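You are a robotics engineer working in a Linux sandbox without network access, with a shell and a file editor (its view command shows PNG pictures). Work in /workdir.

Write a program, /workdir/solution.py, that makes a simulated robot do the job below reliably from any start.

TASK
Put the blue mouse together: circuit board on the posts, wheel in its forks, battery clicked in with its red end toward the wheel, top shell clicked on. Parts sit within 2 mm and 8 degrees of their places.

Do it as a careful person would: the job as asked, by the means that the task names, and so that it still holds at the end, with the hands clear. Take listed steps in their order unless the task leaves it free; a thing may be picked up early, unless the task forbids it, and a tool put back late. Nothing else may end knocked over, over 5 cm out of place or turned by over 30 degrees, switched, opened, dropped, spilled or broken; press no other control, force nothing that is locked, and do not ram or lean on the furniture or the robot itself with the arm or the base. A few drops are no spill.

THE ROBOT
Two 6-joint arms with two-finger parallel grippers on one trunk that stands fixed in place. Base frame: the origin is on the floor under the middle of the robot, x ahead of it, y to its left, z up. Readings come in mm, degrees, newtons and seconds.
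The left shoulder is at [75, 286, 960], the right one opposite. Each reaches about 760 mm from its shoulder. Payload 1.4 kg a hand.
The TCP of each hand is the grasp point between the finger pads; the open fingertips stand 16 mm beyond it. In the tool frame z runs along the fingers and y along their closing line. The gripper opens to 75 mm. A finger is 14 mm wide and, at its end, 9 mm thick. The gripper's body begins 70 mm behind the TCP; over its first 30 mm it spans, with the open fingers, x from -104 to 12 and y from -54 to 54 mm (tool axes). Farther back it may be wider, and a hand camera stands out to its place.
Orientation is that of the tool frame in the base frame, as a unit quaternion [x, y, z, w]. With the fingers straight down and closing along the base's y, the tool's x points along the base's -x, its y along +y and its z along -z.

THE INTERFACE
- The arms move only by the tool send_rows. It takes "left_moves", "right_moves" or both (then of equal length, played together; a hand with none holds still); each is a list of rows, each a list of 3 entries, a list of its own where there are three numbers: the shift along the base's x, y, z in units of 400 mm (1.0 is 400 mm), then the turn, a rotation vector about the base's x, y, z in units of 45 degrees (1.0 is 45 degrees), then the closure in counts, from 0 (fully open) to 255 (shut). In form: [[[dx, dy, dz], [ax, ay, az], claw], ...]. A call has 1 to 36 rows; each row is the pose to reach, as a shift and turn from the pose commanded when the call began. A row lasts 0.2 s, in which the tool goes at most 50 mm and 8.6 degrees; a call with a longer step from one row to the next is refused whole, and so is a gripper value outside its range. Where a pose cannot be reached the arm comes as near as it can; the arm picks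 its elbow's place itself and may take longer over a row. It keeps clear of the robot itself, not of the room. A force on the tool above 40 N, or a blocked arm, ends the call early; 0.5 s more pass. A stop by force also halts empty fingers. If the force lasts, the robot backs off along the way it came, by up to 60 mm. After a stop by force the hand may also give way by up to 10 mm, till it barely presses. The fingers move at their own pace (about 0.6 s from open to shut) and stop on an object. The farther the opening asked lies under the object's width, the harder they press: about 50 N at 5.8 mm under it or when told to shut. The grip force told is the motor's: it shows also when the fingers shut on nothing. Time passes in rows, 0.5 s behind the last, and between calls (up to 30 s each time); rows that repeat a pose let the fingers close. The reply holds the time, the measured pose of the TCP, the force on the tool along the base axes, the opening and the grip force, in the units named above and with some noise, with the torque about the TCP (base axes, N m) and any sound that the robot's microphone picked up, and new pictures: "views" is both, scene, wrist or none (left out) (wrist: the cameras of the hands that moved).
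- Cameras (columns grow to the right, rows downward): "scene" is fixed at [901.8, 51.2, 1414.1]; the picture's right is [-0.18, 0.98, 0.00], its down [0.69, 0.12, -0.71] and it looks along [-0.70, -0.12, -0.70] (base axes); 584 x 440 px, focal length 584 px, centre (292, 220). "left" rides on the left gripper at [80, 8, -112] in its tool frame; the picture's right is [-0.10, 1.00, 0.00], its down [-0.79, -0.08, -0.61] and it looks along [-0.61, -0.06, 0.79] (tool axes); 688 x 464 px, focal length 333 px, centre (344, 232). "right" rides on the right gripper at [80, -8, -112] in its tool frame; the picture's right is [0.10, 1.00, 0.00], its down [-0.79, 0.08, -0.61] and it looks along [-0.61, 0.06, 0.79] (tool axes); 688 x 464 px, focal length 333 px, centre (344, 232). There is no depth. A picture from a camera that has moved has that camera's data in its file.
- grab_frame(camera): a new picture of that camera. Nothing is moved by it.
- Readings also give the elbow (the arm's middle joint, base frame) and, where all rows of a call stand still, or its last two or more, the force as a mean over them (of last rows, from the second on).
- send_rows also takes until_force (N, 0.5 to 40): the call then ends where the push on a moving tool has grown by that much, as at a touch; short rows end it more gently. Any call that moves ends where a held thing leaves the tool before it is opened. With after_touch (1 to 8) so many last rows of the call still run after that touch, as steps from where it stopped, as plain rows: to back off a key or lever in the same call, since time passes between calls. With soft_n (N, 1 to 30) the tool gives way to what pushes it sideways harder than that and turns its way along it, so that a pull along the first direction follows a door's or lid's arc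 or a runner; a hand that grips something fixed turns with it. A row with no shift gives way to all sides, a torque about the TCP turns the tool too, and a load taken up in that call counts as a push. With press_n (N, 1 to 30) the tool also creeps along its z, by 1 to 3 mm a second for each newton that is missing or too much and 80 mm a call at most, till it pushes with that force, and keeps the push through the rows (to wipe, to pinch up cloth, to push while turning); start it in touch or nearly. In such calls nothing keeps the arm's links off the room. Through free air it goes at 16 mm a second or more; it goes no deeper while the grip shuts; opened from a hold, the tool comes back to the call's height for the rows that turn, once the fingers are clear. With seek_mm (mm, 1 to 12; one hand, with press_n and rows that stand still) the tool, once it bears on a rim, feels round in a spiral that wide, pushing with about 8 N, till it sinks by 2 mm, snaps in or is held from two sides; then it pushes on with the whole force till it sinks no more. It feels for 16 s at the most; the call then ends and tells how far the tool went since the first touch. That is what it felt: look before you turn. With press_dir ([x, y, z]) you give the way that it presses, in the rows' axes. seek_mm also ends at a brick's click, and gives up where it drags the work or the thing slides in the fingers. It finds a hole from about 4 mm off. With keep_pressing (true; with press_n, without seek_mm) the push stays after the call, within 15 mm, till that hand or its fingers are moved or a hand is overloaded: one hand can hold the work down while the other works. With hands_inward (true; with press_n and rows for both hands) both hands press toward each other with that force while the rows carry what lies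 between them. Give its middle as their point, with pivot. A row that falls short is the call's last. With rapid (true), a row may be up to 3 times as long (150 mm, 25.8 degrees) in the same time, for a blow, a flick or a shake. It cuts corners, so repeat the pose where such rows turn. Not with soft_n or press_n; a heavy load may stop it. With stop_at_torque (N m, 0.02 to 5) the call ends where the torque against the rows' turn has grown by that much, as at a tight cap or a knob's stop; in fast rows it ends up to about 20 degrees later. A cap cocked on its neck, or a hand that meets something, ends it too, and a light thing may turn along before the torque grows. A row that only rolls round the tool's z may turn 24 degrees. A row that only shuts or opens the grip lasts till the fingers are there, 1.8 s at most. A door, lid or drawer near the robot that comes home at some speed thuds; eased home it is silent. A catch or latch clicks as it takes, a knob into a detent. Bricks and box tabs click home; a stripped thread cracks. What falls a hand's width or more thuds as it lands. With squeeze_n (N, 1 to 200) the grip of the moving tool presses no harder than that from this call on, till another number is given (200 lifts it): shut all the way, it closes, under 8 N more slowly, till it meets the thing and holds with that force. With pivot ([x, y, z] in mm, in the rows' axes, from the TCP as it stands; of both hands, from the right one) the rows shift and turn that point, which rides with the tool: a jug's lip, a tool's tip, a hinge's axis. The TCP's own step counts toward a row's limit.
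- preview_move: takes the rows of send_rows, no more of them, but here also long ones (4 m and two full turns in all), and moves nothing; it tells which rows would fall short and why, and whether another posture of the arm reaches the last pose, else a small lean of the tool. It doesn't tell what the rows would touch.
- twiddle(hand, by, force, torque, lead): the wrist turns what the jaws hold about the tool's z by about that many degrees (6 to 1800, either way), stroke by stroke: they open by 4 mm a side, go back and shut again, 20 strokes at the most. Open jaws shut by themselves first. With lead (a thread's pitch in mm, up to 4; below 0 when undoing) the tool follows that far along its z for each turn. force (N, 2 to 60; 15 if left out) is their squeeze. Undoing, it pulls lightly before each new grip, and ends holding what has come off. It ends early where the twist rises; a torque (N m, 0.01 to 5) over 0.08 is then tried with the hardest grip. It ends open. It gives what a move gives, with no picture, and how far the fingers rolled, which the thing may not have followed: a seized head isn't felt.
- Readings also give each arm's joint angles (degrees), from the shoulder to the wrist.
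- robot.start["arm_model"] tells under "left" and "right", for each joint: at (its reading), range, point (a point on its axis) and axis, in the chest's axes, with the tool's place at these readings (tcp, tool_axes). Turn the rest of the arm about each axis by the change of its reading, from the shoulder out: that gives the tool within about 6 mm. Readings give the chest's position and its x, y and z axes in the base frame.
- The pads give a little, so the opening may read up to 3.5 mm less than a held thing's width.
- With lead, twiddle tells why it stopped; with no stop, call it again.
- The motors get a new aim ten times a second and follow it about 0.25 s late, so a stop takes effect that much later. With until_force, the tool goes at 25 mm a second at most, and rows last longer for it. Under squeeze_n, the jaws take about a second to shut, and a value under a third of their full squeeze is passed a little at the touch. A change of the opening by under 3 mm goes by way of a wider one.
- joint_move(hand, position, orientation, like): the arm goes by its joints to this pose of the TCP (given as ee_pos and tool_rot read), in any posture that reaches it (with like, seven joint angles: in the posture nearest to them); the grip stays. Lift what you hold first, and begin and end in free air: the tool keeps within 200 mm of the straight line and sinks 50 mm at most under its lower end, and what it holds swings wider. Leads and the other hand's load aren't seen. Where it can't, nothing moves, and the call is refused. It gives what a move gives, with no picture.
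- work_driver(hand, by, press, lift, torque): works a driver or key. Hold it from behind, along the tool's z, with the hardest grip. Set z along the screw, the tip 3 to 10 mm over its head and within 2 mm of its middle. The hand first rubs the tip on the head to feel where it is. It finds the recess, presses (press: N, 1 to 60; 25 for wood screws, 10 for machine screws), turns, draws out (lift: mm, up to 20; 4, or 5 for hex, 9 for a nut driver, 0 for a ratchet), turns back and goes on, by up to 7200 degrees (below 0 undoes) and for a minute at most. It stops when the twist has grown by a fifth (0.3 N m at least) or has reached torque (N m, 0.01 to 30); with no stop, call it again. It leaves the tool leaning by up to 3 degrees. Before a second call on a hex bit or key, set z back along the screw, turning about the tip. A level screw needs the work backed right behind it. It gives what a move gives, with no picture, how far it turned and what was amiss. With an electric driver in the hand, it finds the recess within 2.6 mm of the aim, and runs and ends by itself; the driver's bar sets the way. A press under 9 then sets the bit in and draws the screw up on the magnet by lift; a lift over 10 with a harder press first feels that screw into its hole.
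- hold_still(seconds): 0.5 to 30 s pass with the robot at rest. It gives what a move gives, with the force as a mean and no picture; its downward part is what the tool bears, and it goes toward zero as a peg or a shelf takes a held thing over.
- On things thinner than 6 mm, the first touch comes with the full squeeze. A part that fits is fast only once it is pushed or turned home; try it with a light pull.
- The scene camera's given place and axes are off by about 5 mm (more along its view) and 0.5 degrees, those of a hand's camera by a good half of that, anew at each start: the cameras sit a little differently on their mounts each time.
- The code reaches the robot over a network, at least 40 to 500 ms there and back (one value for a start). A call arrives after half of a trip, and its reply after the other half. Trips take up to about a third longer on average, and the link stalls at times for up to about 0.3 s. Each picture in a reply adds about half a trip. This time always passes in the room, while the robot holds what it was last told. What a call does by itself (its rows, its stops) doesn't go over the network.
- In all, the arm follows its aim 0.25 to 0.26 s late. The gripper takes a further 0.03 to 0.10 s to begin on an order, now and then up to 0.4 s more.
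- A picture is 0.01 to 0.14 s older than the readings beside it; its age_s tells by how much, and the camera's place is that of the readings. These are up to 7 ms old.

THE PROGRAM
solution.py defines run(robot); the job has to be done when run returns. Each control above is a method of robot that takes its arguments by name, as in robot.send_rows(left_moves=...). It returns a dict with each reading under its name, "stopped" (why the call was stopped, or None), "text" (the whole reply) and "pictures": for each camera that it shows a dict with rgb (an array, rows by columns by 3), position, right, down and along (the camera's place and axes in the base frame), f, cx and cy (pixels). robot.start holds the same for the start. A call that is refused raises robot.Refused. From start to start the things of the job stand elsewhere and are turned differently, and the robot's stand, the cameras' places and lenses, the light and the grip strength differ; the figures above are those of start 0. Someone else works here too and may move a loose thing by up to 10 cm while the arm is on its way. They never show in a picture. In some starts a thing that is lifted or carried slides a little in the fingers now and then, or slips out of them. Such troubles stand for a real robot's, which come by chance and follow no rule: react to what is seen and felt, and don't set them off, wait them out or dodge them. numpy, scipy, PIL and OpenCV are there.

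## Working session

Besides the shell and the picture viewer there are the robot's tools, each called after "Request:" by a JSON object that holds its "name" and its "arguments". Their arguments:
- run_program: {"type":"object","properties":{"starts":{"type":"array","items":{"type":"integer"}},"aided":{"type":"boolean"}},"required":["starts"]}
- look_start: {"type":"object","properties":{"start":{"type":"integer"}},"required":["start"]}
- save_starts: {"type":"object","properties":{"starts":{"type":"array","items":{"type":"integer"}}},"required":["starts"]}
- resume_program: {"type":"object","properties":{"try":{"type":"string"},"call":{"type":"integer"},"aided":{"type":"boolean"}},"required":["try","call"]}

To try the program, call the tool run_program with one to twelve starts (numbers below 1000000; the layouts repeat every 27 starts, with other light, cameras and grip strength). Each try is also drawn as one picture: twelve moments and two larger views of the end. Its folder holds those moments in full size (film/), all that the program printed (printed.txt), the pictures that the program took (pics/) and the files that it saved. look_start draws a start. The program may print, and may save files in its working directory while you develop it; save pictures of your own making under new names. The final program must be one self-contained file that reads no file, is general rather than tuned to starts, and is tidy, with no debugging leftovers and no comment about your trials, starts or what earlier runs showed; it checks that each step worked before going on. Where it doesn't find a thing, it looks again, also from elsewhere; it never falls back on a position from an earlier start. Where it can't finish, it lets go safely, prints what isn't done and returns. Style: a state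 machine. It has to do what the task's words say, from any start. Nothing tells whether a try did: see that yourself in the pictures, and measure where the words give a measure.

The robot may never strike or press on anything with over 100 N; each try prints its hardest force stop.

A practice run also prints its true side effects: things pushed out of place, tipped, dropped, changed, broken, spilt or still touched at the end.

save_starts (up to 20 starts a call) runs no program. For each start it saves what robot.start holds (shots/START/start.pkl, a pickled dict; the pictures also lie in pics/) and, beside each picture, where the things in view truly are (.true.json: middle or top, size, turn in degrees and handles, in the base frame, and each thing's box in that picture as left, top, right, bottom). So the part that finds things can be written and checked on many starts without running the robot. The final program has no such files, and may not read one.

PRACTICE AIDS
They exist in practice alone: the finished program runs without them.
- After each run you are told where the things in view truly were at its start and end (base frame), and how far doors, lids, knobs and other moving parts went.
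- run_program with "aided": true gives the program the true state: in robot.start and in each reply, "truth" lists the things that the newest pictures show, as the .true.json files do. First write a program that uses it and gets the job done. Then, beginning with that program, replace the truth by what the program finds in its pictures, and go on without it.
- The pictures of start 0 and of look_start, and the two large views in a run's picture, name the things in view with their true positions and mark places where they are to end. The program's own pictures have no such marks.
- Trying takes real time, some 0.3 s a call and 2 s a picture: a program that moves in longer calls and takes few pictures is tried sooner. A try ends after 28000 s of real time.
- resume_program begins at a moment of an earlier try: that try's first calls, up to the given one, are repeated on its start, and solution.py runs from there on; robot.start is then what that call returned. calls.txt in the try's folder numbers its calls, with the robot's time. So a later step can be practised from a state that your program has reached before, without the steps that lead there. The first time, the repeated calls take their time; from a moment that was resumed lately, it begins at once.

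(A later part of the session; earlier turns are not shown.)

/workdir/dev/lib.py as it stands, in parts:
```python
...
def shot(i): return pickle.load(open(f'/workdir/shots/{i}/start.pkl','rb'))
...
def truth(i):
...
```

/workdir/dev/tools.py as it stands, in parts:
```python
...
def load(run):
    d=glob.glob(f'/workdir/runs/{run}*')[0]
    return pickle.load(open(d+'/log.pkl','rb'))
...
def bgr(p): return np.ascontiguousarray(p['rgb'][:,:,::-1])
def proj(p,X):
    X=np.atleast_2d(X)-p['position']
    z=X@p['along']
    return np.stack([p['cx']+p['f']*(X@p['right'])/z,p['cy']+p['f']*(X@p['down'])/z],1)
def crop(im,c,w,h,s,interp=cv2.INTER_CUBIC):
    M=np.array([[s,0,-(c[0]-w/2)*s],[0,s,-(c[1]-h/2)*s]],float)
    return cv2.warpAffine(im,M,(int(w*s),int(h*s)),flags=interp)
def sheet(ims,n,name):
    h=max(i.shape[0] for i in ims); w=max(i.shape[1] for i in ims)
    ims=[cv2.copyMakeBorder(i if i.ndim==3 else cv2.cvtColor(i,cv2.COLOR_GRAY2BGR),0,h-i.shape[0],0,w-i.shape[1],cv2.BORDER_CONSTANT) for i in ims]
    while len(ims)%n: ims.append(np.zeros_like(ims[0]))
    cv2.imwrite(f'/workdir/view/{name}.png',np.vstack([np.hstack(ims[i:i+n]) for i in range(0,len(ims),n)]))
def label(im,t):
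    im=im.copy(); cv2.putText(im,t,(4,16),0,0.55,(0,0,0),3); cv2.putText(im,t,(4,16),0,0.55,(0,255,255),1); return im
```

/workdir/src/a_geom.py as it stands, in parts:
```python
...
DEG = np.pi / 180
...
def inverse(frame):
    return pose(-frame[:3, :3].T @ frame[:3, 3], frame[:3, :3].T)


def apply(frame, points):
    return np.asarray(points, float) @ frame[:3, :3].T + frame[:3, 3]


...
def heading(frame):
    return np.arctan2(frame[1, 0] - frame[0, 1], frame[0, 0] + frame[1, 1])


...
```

```bash
cd /workdir; cat src/f_belief.py src/g_sight.py; cat dev/lib.py dev/tools.py
```

```text
# ---------------------------------------------------------------- what is known, and how well

def spreads(shift, angle):
    """A covariance of a pose from its spreads in mm and in degrees."""
    return np.diag(np.r_[np.broadcast_to(shift, 3), np.broadcast_to(angle, 3) * DEG] ** 2)


def adjoint(frame):
    rot = frame[:3, :3]
    return np.block([[rot, np.cross(frame[:3, 3], rot.T).T], [np.zeros((3, 3)), rot]])


class Link:
    """A pose, and how each unknown nudges it."""

    def __init__(self, frame, slopes):
        self.frame, self.slopes = frame, slopes

    def __matmul__(self, other):
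        return Link(self.frame @ other.frame, adjoint(inverse(other.frame)) @ self.slopes + other.slopes)

    def inverse(self):
        return Link(inverse(self.frame), -adjoint(self.frame) @ self.slopes)


OFFSET, SAG, DRIFT = slice(0, 6), slice(6, 10), slice(10, 16)
DRIFT_SPREAD, DRIFT_SPAN = np.array([0.15, 0.2, 0.2, 0.3, 0.25, 0.3]) * DEG, 60 * DEG
BENCH_HEIGHT = 760.0


class Belief:
    """A Kalman filter over the arms' errors, the cameras' mounts and the things' poses."""

    def __init__(self, arms, scene_camera, things):
        self.arms = arms
        sizes = {**dict.fromkeys(arms, 16), **{name: 6 for name in
                 ("left camera", "right camera", "scene camera", "bench", *things)}}
        ends = np.cumsum(list(sizes.values()))
        self.blocks = {name: slice(end - size, end) for (name, size), end in zip(sizes.items(), ends)}
        self.cov = np.zeros((ends[-1], ends[-1]))
        self.frames, self.parents, self.errors, self.last_joints = {}, {}, {}, {}
        for side, arm in arms.items():
            self.errors[side], self.last_joints[side] = np.zeros(16), arm.joints
            block = self.blocks[side]
            self.cov[block, block] = np.diag(np.r_[[2.2 * DEG] * 6, [0.6 * DEG] * 4, DRIFT_SPREAD] ** 2)
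            self.put(side + " camera", arm.mount, spreads((2.5, 2.5, 4), 0.3), side)
        self.put("scene camera", scene_camera, spreads((4, 4, 7), 0.45))
        self.put("bench", pose(BENCH_HEIGHT * Z), spreads((0, 0, 8), (0.1, 0.1, 0)))

    def put(self, name, frame, cov, parent=None):
        """Starts a thing afresh, relative to its parent."""
        block = self.blocks[name]
        self.cov[block], self.cov[:, block] = 0, 0
        self.cov[block, block] = cov
        self.frames[name], self.parents[name] = frame, parent

    def loosen(self, name, cov):
        block = self.blocks[name]
        self.cov[block, block] += cov

    def attach(self, name, parent):
        """From now on the thing rides with this parent."""
        link = self.between(parent, name)
        change = np.eye(len(self.cov))
        change[self.blocks[name]] = link.slopes
        self.cov = change @ self.cov @ change.T
        self.frames[name], self.parents[name] = link.frame, parent

    def joint_errors(self, side, joints):
        """How far the true joints are from these readings, and how that depends on the unknowns."""
        slopes = np.c_[np.eye(6), np.eye(6)[:, 1:5] * self.arms[side].loads(joints), np.eye(6)]
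        return slopes @ self.errors[side], slopes

    def tool_at(self, side, joints):
        return self.arms[side].forward(joints + self.joint_errors(side, joints)[0])[0]

    def joints_for(self, side, goal, near=None):
        """The joint readings at which the tool truly is at the goal; None if it can't get there."""
        arm = self.arms[side]
        joints = arm.posture(goal) if near is None else arm.solve(goal, near)
        return None if joints is None else joints - self.joint_errors(side, joints)[0]

    def locate(self, name):
        slopes = np.zeros((6, len(self.cov)))
        if name in self.arms:
            arm = self.arms[name]
            error, inner = self.joint_errors(name, arm.joints)
            frame, outer = arm.forward(arm.joints + error)[:2]
            slopes[:, self.blocks[name]] = outer @ inner
            return Link(frame, slopes)
        slopes[:, self.blocks[name]] = np.eye(6)
        link = Link(self.frames[name], slopes)
        return self.locate(self.parents[name]) @ link if self.parents[name] else link

    def between(self, origin, name):
        return self.locate(origin).inverse() @ self.locate(name)

    def __getitem__(self, name):
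        return self.locate(name).frame

    def doubt(self, link):
        return link.slopes @ self.cov @ link.slopes.T

    def advance(self, side):
        """The part of an arm's error that follows no rule changes as the arm moves."""
        joints = self.arms[side].joints
        kept = np.exp(-(np.linalg.norm(joints - self.last_joints[side]) + 0.1 * DEG) / DRIFT_SPAN)
        rows = np.arange(len(self.cov))[self.blocks[side]][DRIFT]
        self.errors[side][DRIFT] *= kept
        self.cov[rows] *= kept
        self.cov[:, rows] *= kept
        self.cov[rows, rows] += (1 - kept ** 2) * DRIFT_SPREAD ** 2
        self.last_joints[side] = joints

    def absorb(self, origin, name, frame, information, pull=0.0, noise=0.0):
        """Takes in a measured pose of a thing in the origin's axes; pull is the data's slope there."""
        total = np.zeros(len(self.cov))
        for _ in range(3):
            link = self.between(origin, name)
            cross = self.cov @ link.slopes.T
            gain = cross @ np.linalg.inv(information @ (link.slopes @ cross + noise) + np.eye(6))
            step = gain @ (pull - information @ (difference(frame, link.frame) - link.slopes @ total)) - total
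            total += step
            for key, block in self.blocks.items():
                if key in self.errors:
                    self.errors[key] += step[block]
                elif key in self.frames:
                    self.frames[key] = nudge(self.frames[key], step[block])
        self.cov = self.cov - gain @ information @ cross.T
        self.cov = (self.cov + self.cov.T) / 2


# ---------------------------------------------------------------- seeing things

FIT_NOISE = spreads(0.15, 0.25)
DEPTH_NOISE = 0.003


class Sighting:
    """The best fit of a thing's model in a picture, given what is believed plus some slack."""

    def __init__(self, belief, picture, camera, name, model, others=(), slack=0.0):
        self.belief, self.picture, self.camera, self.name = belief, picture, camera, name
        self.model, self.others, self.slack = model, others, slack
        link = belief.between(camera, name)
        self.guess = link.frame
        along = np.r_[self.guess[:3, 3] @ self.guess[:3, :3], 0, 0, 0] * DEPTH_NOISE
        self.noise = FIT_NOISE + np.outer(along, along)
        self.doubt = belief.doubt(link) + self.noise + slack
        self.firmness = np.linalg.inv(self.doubt)
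        self.fit, self.score, self.surprise = None, 0.0, 0.0

    def settle(self, frame, levels, reaches=(4, 2)):
        """Refines a start from coarse to fine, and keeps the result if it is the best so far."""
        for level in levels:
            fit = refine(level, self.model, frame, self.others, reaches, (self.guess, self.firmness))
            frame, reaches = fit.frame, (2.5, 2)
        step = difference(self.guess, frame)
        surprise = float(np.sqrt(step @ self.firmness @ step))
        if self.fit is None or fit.score - 0.002 * surprise ** 2 > self.score - 0.002 * self.surprise ** 2:
            self.fit, self.score, self.surprise = fit, fit.score, surprise

    def nearby(self):
        self.settle(self.guess, [self.picture])
        return self

    def around(self):
        """Tries the shifts, turns and distances that the doubt allows."""
        depth = max(self.guess[2, 3], 50)
        levels = self.picture.pyramid(self.model.length * self.picture.focal / depth)
        blur = np.sqrt(np.trace(self.doubt[:3, :3]) / 3)
        reach = int(np.clip(3.5 * blur * levels[0].focal / depth, 4, 60))

        def best_of(starts, keep):
            tries = [slide(levels[0], self.model, start, self.others, reach) for start in starts]
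            return [frame for frame, _ in sorted(tries, key=lambda found: -found[1])[:keep]]

        count = min(int(np.sqrt(self.doubt[5, 5]) * 2.5 / (7 * DEG) + 0.5), 4)
        starts = best_of([self.guess @ pose(rot=turn(7 * DEG * k * Z)) for k in range(-count, count + 1)], 2)
        reach = 6
        if blur > 0.015 * depth:
            starts = best_of([pose(scale * start[:3, 3], start[:3, :3]) for start in starts
                              for scale in (0.945, 1, 1.055)], len(starts) + 1)
        slant = np.sqrt(self.doubt[3, 3] + self.doubt[4, 4])
        if slant > 12 * DEG:
            starts = best_of(starts + [start @ pose(rot=turn(np.r_[axis, 0])) for start in starts[:2]
                                       for axis in circle(22 * DEG, 8)], 4)
        for start in starts:
            self.settle(start, levels, (5, 3, 2))
        shifted = slide(self.picture, self.model, self.fit.frame, self.others, 10, least=10)[0]
        self.settle(shifted, [self.picture], (5, 3, 2))
        return self

    def accept(self):
        self.belief.loosen(self.name, self.slack)
        pull = self.firmness @ difference(self.guess, self.fit.frame)
        self.belief.absorb(self.camera, self.name, self.fit.frame, self.fit.information, pull, self.noise)


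def blobs(picture, camera, part):
    """Places on the bench where the picture shows a patch of the part's colour and size, with their misfit."""
    colours = picture.smooth.reshape(-1, 3)
    brightness = colours.sum(1)
    white = np.median(colours[(brightness >= np.percentile(brightness, 60)) & (colours.max(1) < 250)
                              | (brightness <= np.percentile(brightness, 1))], axis=0) + 1
    hue, saturation, value = cv2.split(cv2.cvtColor(picture.smooth * (white.mean() / white), cv2.COLOR_RGB2HSV))
    height = BENCH_HEIGHT + 4 + part.middle

    def on_bench(pixel):
        ray = camera[:3, :3] @ picture.ray(pixel)
        depth = (height - camera[2, 3]) / min(ray[2], -0.1)
        return camera[:3, 3] + depth * ray, depth / picture.focal

    def disc(width):
        return cv2.getStructuringElement(cv2.MORPH_ELLIPSE, (int(width / on_bench(picture.centre)[1] / 2) * 2 + 1,) * 2)

    if part.hue is None:
        around = cv2.morphologyEx(value, cv2.MORPH_CLOSE, np.ones_like(disc(70)))
        mask = cv2.morphologyEx(np.uint8((value < 0.72 * around) & (saturation < 0.4)), cv2.MORPH_CLOSE, disc(8))
        mask = cv2.morphologyEx(mask, cv2.MORPH_OPEN, disc(22))
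    else:
        middle, spread, least = part.hue
        mask = np.uint8((np.abs((hue - middle + 180) % 360 - 180) < spread) & (saturation * value > 6)
                        & (saturation > least))
        mask = cv2.morphologyEx(mask, cv2.MORPH_CLOSE, disc(9))
    found = []
    _, _, stats, centres = cv2.connectedComponentsWithStats(mask)
    for area, centre in zip(stats[1:, cv2.CC_STAT_AREA], centres[1:]):
        place, scale = on_bench(centre)
        misfit = abs(np.log(area * scale ** 2 / part.area))
        if misfit < 1.9 and 150 < place[0] < 720 and abs(place[1]) < 600:
            found.append((misfit, place))
    return found


def recognise(picture, camera, part, place, others=()):
    """Tries the part at a place in every heading, and leaning if it may; gives the best fit."""
    view = inverse(camera)
    depth = apply(view, place)[2]
    levels = picture.pyramid(1.5 * part.model.length * picture.focal / depth)
    reach = int(16 * levels[0].focal / depth) + 2
    firmness = np.linalg.inv(spreads(10, (part.lean / 2 + 3, part.lean / 2 + 3, 10)))
    best = None
    for leans in ([(0, 0)], circle(22 * DEG, 6))[:1 + (part.lean > 10)]:
        tries = [slide(levels[0], part.model,
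                       view @ pose(place, turn(np.r_[lean, 0]) @ turn(yaw * Z)) @ pose(-part.centre), others, reach)
                 for lean in leans for yaw in np.arange(0, 360, 12) * DEG]
        for start, _ in sorted(tries, key=lambda found: -found[1])[:5]:
            frame, reaches = start, (5, 3, 2)
            for level in levels:
                fit = refine(level, part.model, frame, others, reaches, (start, firmness))
                frame, reaches = fit.frame, (3, 2)
            best = fit if best is None or fit.score > best.score else best
        if best.score > part.sure + 0.1:
            break
    return best


import glob as _g
for _f in sorted(_g.glob('/workdir/src/[a-z]_*.py')): exec(compile(open(_f).read(),_f,'exec'))
from tools import *
np.set_printoptions(precision=2,suppress=True,linewidth=170)
class Fake:
    def __init__(s,start): s.start=start
def shot(i): return pickle.load(open(f'/workdir/shots/{i}/start.pkl','rb'))
import json
NAMES={'mouse circuit board':'board','orange scroll wheel':'wheel','mouse battery':'battery','blue top shell':'top','mouse bottom shell':'base','shallow service tray':'tray'}
def truth(i):
    th={}
    for c in ('left','right','scene'):
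        for t in json.load(open(f'/workdir/shots/{i}/pics/000_{c}.true.json'))['things']:
            if t['name'] in NAMES: th[NAMES[t['name']]]=t
    w=th['wheel']; B=pose(w['centre'],turn(w['yaw']*DEG*Z))@pose([70,-35,-13])
    out=dict(base=B,wheel=B@pose([-70,35,13]),battery=B@pose([72,0,7]),top=B@pose([135,0,0]),tub=B@pose([-62,188,-4]))
    if 'top' in th: out['top']=pose(np.array(th['top']['centre'])-[0,0,14],turn(th['top']['yaw']*DEG*Z))
    b=th['board']; out['board']=pose(b['centre'],turn(b['yaw']*DEG*Z))@pose([0,0,-9]); out['tilt']=b['tilt']
    return out
def overlay(pic,placed,s=2,centre=None,box=None,gamma=.75,spacing=2.0):
    im0=(255*(pic.rgb[:,:,::-1]/255.)**gamma).astype(np.uint8)
    if centre is None: lo=np.array([0.,0]); size=pic.size*s
    else: lo=np.asarray(centre)-np.array(box)/2/s; size=np.array(box)
    im=cv2.warpAffine(im0,np.array([[s,0,-lo[0]*s],[0,s,-lo[1]*s]]),tuple(int(v) for v in size),flags=cv2.INTER_CUBIC)
    for k,(m,f) in enumerate(placed):
        e=Edges(pic,m,f,placed[:k]+placed[k+1:],spacing=spacing)
        if not len(e): continue
        e.scan(3); w=e.match(np.zeros(len(e)),1.2)[1]
        for u,ww in zip((e.pixels-lo)*s,w): cv2.circle(im,tuple(np.round(u*8).astype(int)),6,(0,255,0) if ww>0.2 else (0,0,255),-1,cv2.LINE_AA,3)
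    return im
PART=dict(base=BASE,board=BOARD,wheel=WHEEL,battery=BATTERY,top=TOP)
import pickle, numpy as np, cv2, glob
def load(run):
    d=glob.glob(f'/workdir/runs/{run}*')[0]
    return pickle.load(open(d+'/log.pkl','rb'))
def pics(log):
    out=[]
    for l in log:
        for c,p in l['rep'].get('pictures',{}).items():
            out.append((l['tag'],c,p))
    return out
def bgr(p): return np.ascontiguousarray(p['rgb'][:,:,::-1])
def proj(p,X):
    X=np.atleast_2d(X)-p['position']
    z=X@p['along']
    return np.stack([p['cx']+p['f']*(X@p['right'])/z,p['cy']+p['f']*(X@p['down'])/z],1)
def crop(im,c,w,h,s,interp=cv2.INTER_CUBIC):
    M=np.array([[s,0,-(c[0]-w/2)*s],[0,s,-(c[1]-h/2)*s]],float)
    return cv2.warpAffine(im,M,(int(w*s),int(h*s)),flags=interp)
def sheet(ims,n,name):
    h=max(i.shape[0] for i in ims); w=max(i.shape[1] for i in ims)
    ims=[cv2.copyMakeBorder(i if i.ndim==3 else cv2.cvtColor(i,cv2.COLOR_GRAY2BGR),0,h-i.shape[0],0,w-i.shape[1],cv2.BORDER_CONSTANT) for i in ims]
    while len(ims)%n: ims.append(np.zeros_like(ims[0]))
    cv2.imwrite(f'/workdir/view/{name}.png',np.vstack([np.hstack(ims[i:i+n]) for i in range(0,len(ims),n)]))
def label(im,t):
    im=im.copy(); cv2.putText(im,t,(4,16),0,0.55,(0,0,0),3); cv2.putText(im,t,(4,16),0,0.55,(0,255,255),1); return im
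```

```bash
cd /workdir; cat dev/t4.py; cat dev/ex6.py | head -80; ls runs runs/009*; cat runs/009*/printed.txt | head -30; python3 -c "
import pickle
s=pickle.load(open('shots/0/start.pkl','rb'))
print(s['text']); print(s['arm_model'])"
```

```text
from lib import *
import sys,time
M=dict(base=bottom_shell(),board=circuit_board(),wheel=scroll_wheel(),battery=battery_cell(),top=top_shell())
REF=[]
run,i=sys.argv[1],int(sys.argv[2])
L=load(run); st=L[0]['rep']; arms={h:Arm(Fake(st),h) for h in ('left','right')}
B=Belief(arms,Picture(st['pictures']['scene']).frame,list(M)+['left fingers','right fingers']); T=truth(i)
if i==11: T['board']=pose([256,269,769],turn(27*DEG*Z)@turn(-13*DEG*X))
if i==24: T['board']=pose([274,204,760],turn(-29*DEG*Z))
if i==0: del M['board']
if i in(5,24): M={'board':M['board']}

for n in M: B.put(n,pose(-760*Z)@T[n],spreads((6,6,.3),(.2,.2,3)) if n in('base','top') else spreads((6,6,3),{'wheel':(0,3,3),'battery':(3,0,3),'board':(5,5,3)}[n]),'bench')
for h in arms: B.put(h+' fingers',np.eye(4),np.zeros((6,6)),h)
for l in L[1:]:
    r=l['rep']
    if l['tag'].startswith('other'): r={k:v for k,v in r.items() if k!='pictures'}
    for h in arms:
        if h+'_ee_pos' in r: arms[h].read(r)
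    for h,pp in r.get('pictures',{}).items():
        if h=='scene': continue
        pic=Picture(pp); a=arms[h]; a.sharpen(pic.frame@inverse(a.mount)); B.advance(h); cam=h+' camera'
        G=gripper(a.opening); out='%16s'%l['tag']; t0=time.time()
        for n in [h+' fingers']+list(M):
            m=G if 'fingers' in n else M[n]; f=B.between(cam,n).frame
            if 'fingers' not in n and (not pic.contains(pic.project(f[:3,3]),15) or f[2,3]>270): continue
            s=Sighting(B,pic,cam,n,m,[] if 'fingers' in n else [(G,B.between(cam,h).frame)]).nearby().around()
            d=np.linalg.norm(s.fit.frame[:3,3]-f[:3,3]); ok=s.score>dict(base=.5,wheel=.3).get(n,.4) and s.surprise<6 and s.fit.count>40
            out+=' | %s %.2f s%.1f d%.1f%s'%(n[-7:],s.score,s.surprise,d,'' if ok else ' NO')
            if ok:
                s.accept()
                if 'fingers' not in n and s.fit.count>100: REF.append((run,l['tag'],n,pp,B.between(cam,n).frame,a.opening,B.between(cam,h).frame,s.score))
        print(out,'%.1fs'%(time.time()-t0))
for h in arms: print(h,np.degrees(B.errors[h]),difference(arms[h].mount,B.frames[h+' camera'])*[1,1,1,57,57,57])
if 'base' in M:
  for n in M: print(n,difference(T[n],B[n])*[1,1,1,57,57,57],difference(inverse(T['base'])@T[n],B.between('base',n).frame)*[1,1,1,57,57,57])
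pickle.dump(REF,open(f'ref{run}.pkl','wb'))
import pickle
def run(robot):
    rng=np.random.default_rng(1); log=[]
    DOWN=np.diag([-1.,1,-1])
    L,a=Arm(robot,'left'),Arm(robot,'right')
    L.follow([L.posture(pose([260,300,980],DOWN))])
    T=pose([400,0,870],turn(45*DEG*Z)@DOWN); a.follow([a.posture(T)])
    def note(tag,r): log.append((tag,r['time_s'],a.commanded(),a.joints.copy(),a.aim[:3,3].copy(),np.array(r['right_ee_pos']),a.force))
    for d in ([0,0,-5],[0,0,5],[3,3,0],[0,0,-1.5],[-3,-3,0]):
        note('step',a.send([pose(d)@a.aim]))
        for i in range(12):
            r=robot.hold_still(seconds=0.5); a.read(r); note('step',r)
    for d in ([0,0,-.3],[0,0,.3],[.2,.2,0],[-.2,-.2,0]):
        for i in range(35): note('ramp',a.send([pose(d)@a.aim]))
    for d in ([0,0,-.3],[0,0,.3]):
        for i in range(12): note('smooth',a.send([pose(np.array(d)*k)@a.aim for k in range(1,11)]))
    pickle.dump(log,open('log.pkl','wb'))
runs:
003_start7
004_start0
005_start11
006_start24
007_start5
008_start8
009_start8

runs/009_start8:
calls.txt
film
film.png
log.pkl
pics
printed.txt
solution.py
time_s: 0.0
left_ee_pos: [260.6, 74.1, 977.8]
left_tool_rot: [0.003, 1.0, 0.003, -0.006]
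left_contact_force: [-0.4, 0.9, -0.1]
left_ft_torque: [-0.01, -0.03, -0.02]
left_opening: 75.3
left_grasp_force: 0.0
left_joint angles: [42.6, 14.0, 0.0, 89.5, 77.3, 89.7, 42.3]
left_elbow: [123.0, 245.0, 1213.1]
right_ee_pos: [287.3, -169.6, 1003.8]
right_tool_rot: [0.0, 1.0, 0.003, -0.001]
right_contact_force: [-0.4, -0.3, -0.3]
right_ft_torque: [-0.03, -0.01, -0.01]
right_opening: 74.8
right_grasp_force: 0.1
right_joint angles: [25.5, 6.4, 0.0, 92.4, 81.1, 89.7, 25.5]
right_elbow: [103.4, -279.9, 1221.6]
chest position: [0.0, 0.0, 960.0]
chest axes: [[1.0, 0.0, 0.0], [0.0, 1.0, 0.0], [0.0, 0.0, 1.0]]
{'left': {'at': [42.64, 13.99, 0.0, 89.47, 77.26, 89.74, 42.3], 'range': [[-148.0, 173.0], [-88.0, 118.0], [0.0, 0.0], [2.0, 175.0], [-88.0, 88.0], [2.0, 178.0], [-118.0, 118.0]], 'point': [[60.0, 300.0, -40.9], [74.7, 286.4, 0.0], [74.7, 286.4, 0.0], [121.7, 243.2, 256.2], [307.2, 72.4, 257.5], [335.6, 46.2, 183.0], [306.1, 73.2, 148.2]], 'axis': [[0.0, 0.0, -1.0], [0.6773, 0.7357, 0.0], [0.0, 0.0, 0.0], [0.6773, 0.7357, 0.0], [0.6773, 0.7357, 0.0], [0.7356, -0.6773, -0.0126], [0.0123, -0.0052, 0.9999]], 'slides': [False, False, False, False, False, False, False], 'tcp': [260.5, 74.1, 17.7], 'tool_axes': [[-0.9999, 0.0058, 0.0124], [0.0059, 1.0, 0.0051], [-0.0123, 0.0052, -0.9999]]}, 'right': {'at': [25.48, 6.4, 0.0, 92.38, 81.12, 89.67, 25.47], 'range': [[-148.0, 173.0], [-88.0, 118.0], [0.0, 0.0], [2.0, 175.0], [-88.0, 88.0], [2.0, 178.0], [-118.0, 118.0]], 'point': [[60.0, -300.0, -40.9], [78.0, -291.4, 0.0], [78.0, -291.4, 0.0], [104.6, -278.7, 262.4], [331.4, -170.6, 284.3], [367.2, -153.6, 210.3], [331.5, -170.4, 175.0]], 'axis': [[0.0, 0.0, 1.0], [-0.4302, 0.9027, 0.0], [0.0, 0.0, 0.0], [-0.4302, 0.9027, 0.0], [-0.4302, 0.9027, 0.0], [-0.9027, -0.4302, -0.0017], [-0.0009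, 0.006, -1.0]], 'slides': [False, False, False, False, False, False, False], 'tcp': [287.4, -169.6, 44.0], 'tool_axes': [[-1.0, -0.0002, 0.0009], [-0.0002, 1.0, 0.006], [-0.0009, 0.006, -1.0]]}}
```

View /workdir/start0/pics/000_scene.png

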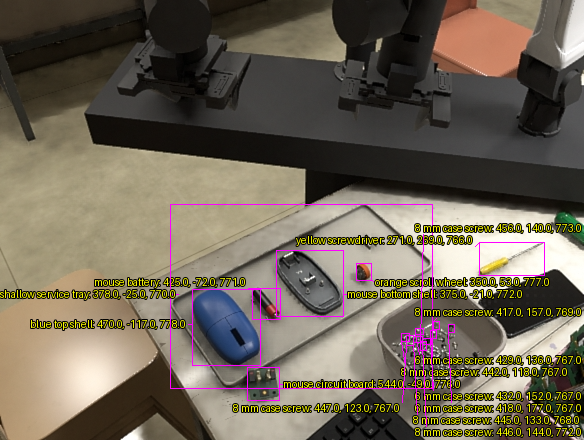

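View /workdir/start0/pics/000_left.png

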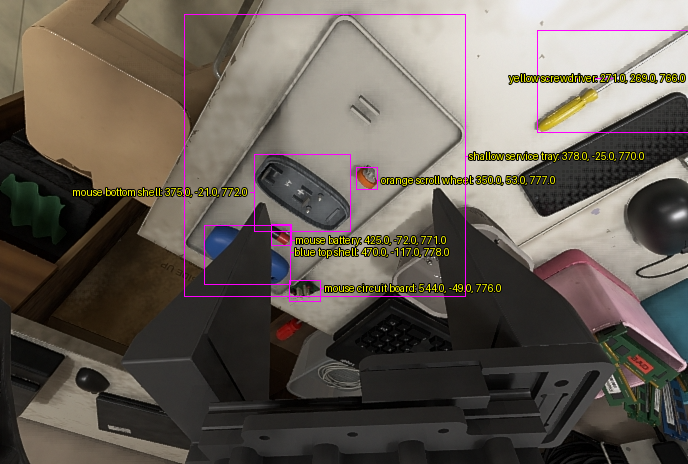

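```bash
cd /workdir/dev; cat > t6.py <<'EOF'
from lib import *
ims=[]
for i in range(27):
    s=shot(i); T=truth(i); p=s['pictures']['scene']
    c=proj(p,(T['base'][:3,3]+T['board'][:3,3])/2)[0]
    ims.append(label(crop(bgr(p),c,300,220,1.1),str(i)))
    print(i,'base',T['base'][:3,3].round(),round(heading(T['base'])/DEG),'board',T['board'][:3,3].round(),round(heading(T['board'])/DEG),T['tilt'],'rel',apply(inverse(T['base']),T['board'][:3,3]).round(),'top',T['top'][:3,3].round(),round(heading(T['top'])/DEG), 'sh',np.round(s['arm_model']['left']['point'][0]),s['chest position'])
sheet(ims,5,'layouts')
EOF
python3 t6.py
```

```text
0 base [375. -21. 764.] -45 board [544. -49. 767.] 112 17 rel [139. 100.   3.] top [ 470. -117.  764.] -45 sh [ 60. 300. -41.] [0.0, 0.0, 960.0]
1 base [481. -56. 764.] -45 board [459.  96. 768.] -155 22 rel [-123.   92.    4.] top [ 576. -152.  764.] -45 sh [ 60. 300. -41.] [0.0, 0.0, 960.0]
2 base [446. 121. 764.] -45 board [482. 229. 766.] 62 21 rel [-51. 102.   2.] top [541.  25. 764.] -45 sh [ 60. 300. -41.] [-0.0, -0.1, 960.1]
3 base [446.  50. 764.] -45 board [303.  67. 769.] 133 32 rel [-113.  -89.    5.] top [541. -46. 764.] -45 sh [ 60. 300. -41.] [-0.1, 0.0, 960.1]
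4 base [446. 121. 764.] -45 board [256. 174. 766.] 24 23 rel [-172.  -97.    2.] top [534.  11. 764.] 123 sh [ 60. 300. -41.] [0.2, 0.1, 960.1]
5 base [340.  15. 764.] -45 board [235. 188. 760.] 88 0 rel [-197.   48.   -4.] top [435. -81. 764.] -45 sh [ 60. 300. -41.] [-0.1, 0.2, 959.8]
6 base [446. -21. 764.] -45 board [294. -12. 766.] 117 22 rel [-114. -101.    2.] top [ 541. -116.  764.] -45 sh [ 60. 300. -41.] [-0.0, 0.1, 959.9]
7 base [380. 250. 764.] 0 board [449. 336. 770.] 55 27 rel [69. 86.  6.] top [515. 250. 764.] 0 sh [ 60. 300. -41.] [0.1, 0.2, 960.0]
8 base [411.  15. 764.] -45 board [362. -86. 760.] -36 0 rel [  37. -106.   -4.] top [506. -81. 764.] -45 sh [ 60. 300. -41.] [0.1, -0.0, 959.9]
9 base [411.  15. 764.] -45 board [ 378. -103.  760.] 168 0 rel [  60. -106.   -4.] top [506. -81. 764.] -45 sh [ 60. 300. -41.] [0.1, -0.0, 959.8]
10 base [446. 121. 764.] -45 board [360.  66. 766.] -50 20 rel [-22. -99.   2.] top [541.  25. 764.] -45 sh [ 60. 300. -41.] [0.0, -0.0, 960.0]
11 base [380. 250. 764.] 0 board [256. 269. 768.] 27 14 rel [-124.   19.    4.] top [515. 250. 764.] 0 sh [ 60. 300. -41.] [-0.1, 0.1, 960.0]
12 base [446. -21. 764.] -45 board [ 420. -148.  760.] -89 0 rel [  71. -108.   -4.] top [ 541. -117.  764.] -45 sh [ 60. 300. -41.] [0.0, 0.1, 960.2]
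13 base [446. -21. 764.] -45 board [312. -16. 768.] 38 27 rel [-98. -91.   4.] top [ 541. -117.  764.] -45 sh [ 60. 300. -41.] [0.1, 0.2, 959.9]
14 base [481. -56. 764.] -45 board [345.  80. 767.] 98 15 rel [-192.    0.    3.] top [ 576. -152.  764.] -45 sh [ 60. 300. -41.] [0.0, 0.1, 960.1]
15 base [375.  50. 764.] -45 board [285.  63. 768.] -68 14 rel [-73. -54.   4.] top [470. -46. 764.] -45 sh [ 60. 300. -41.] [0.0, 0.1, 959.9]
16 base [411.  15. 764.] -45 board [310.  29. 769.] 27 12 rel [-81. -61.   5.] top [506. -81. 764.] -45 sh [ 60. 300. -41.] [0.0, -0.1, 960.1]
17 base [411.  85. 764.] -45 board [335. 260. 770.] -23 29 rel [-177.   70.    6.] top [506. -10. 764.] -45 sh [ 60. 300. -41.] [-0.1, -0.1, 959.9]
18 base [481.  85. 764.] -45 board [376.  88. 771.] -143 22 rel [-76. -72.   7.] top [576. -10. 764.] -45 sh [ 60. 300. -41.] [-0.1, 0.1, 960.1]
19 base [340.  15. 764.] -45 board [230. 164. 767.] -138 24 rel [-183.   28.    3.] top [435. -81. 764.] -45 sh [ 60. 300. -41.] [-0.0, -0.0, 960.0]
20 base [411.  15. 764.] -45 board [342. 159. 769.] -169 15 rel [-151.   53.    5.] top [506. -81. 764.] -45 sh [ 60. 300. -41.] [-0.1, 0.0, 960.0]
21 base [446.  50. 764.] -45 board [265. 168. 760.] -65 0 rel [-211.  -44.   -4.] top [541. -46. 764.] -45 sh [ 60. 300. -41.] [0.1, -0.1, 960.0]
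22 base [481. 156. 764.] -45 board [425. 272. 764.] 26 0 rel [-122.   43.    0.] top [576.  60. 764.] -45 sh [ 60. 300. -41.] [0.0, 0.0, 959.9]
23 base [481. -56. 764.] -45 board [317.  84. 760.] -166 0 rel [-215.  -17.   -4.] top [ 576. -152.  764.] -45 sh [ 60. 300. -41.] [-0.0, -0.1, 960.0]
24 base [375. -21. 764.] -45 board [253. 133. 760.] -29 0 rel [-195.   23.   -4.] top [ 470. -117.  764.] -45 sh [ 60. 300. -41.] [-0.1, 0.2, 960.1]
25 base [411.  15. 764.] -45 board [275.  64. 769.] -69 12 rel [-131.  -61.    5.] top [506. -81. 764.] -45 sh [ 60. 300. -41.] [-0.1, 0.0, 960.1]
26 base [481. -56. 764.] -45 board [366.  82. 768.] 140 30 rel [-179.   17.    4.] top [ 580. -164.  764.] -39 sh [ 60. 300. -41.] [0.1, -0.0, 960.0]
```

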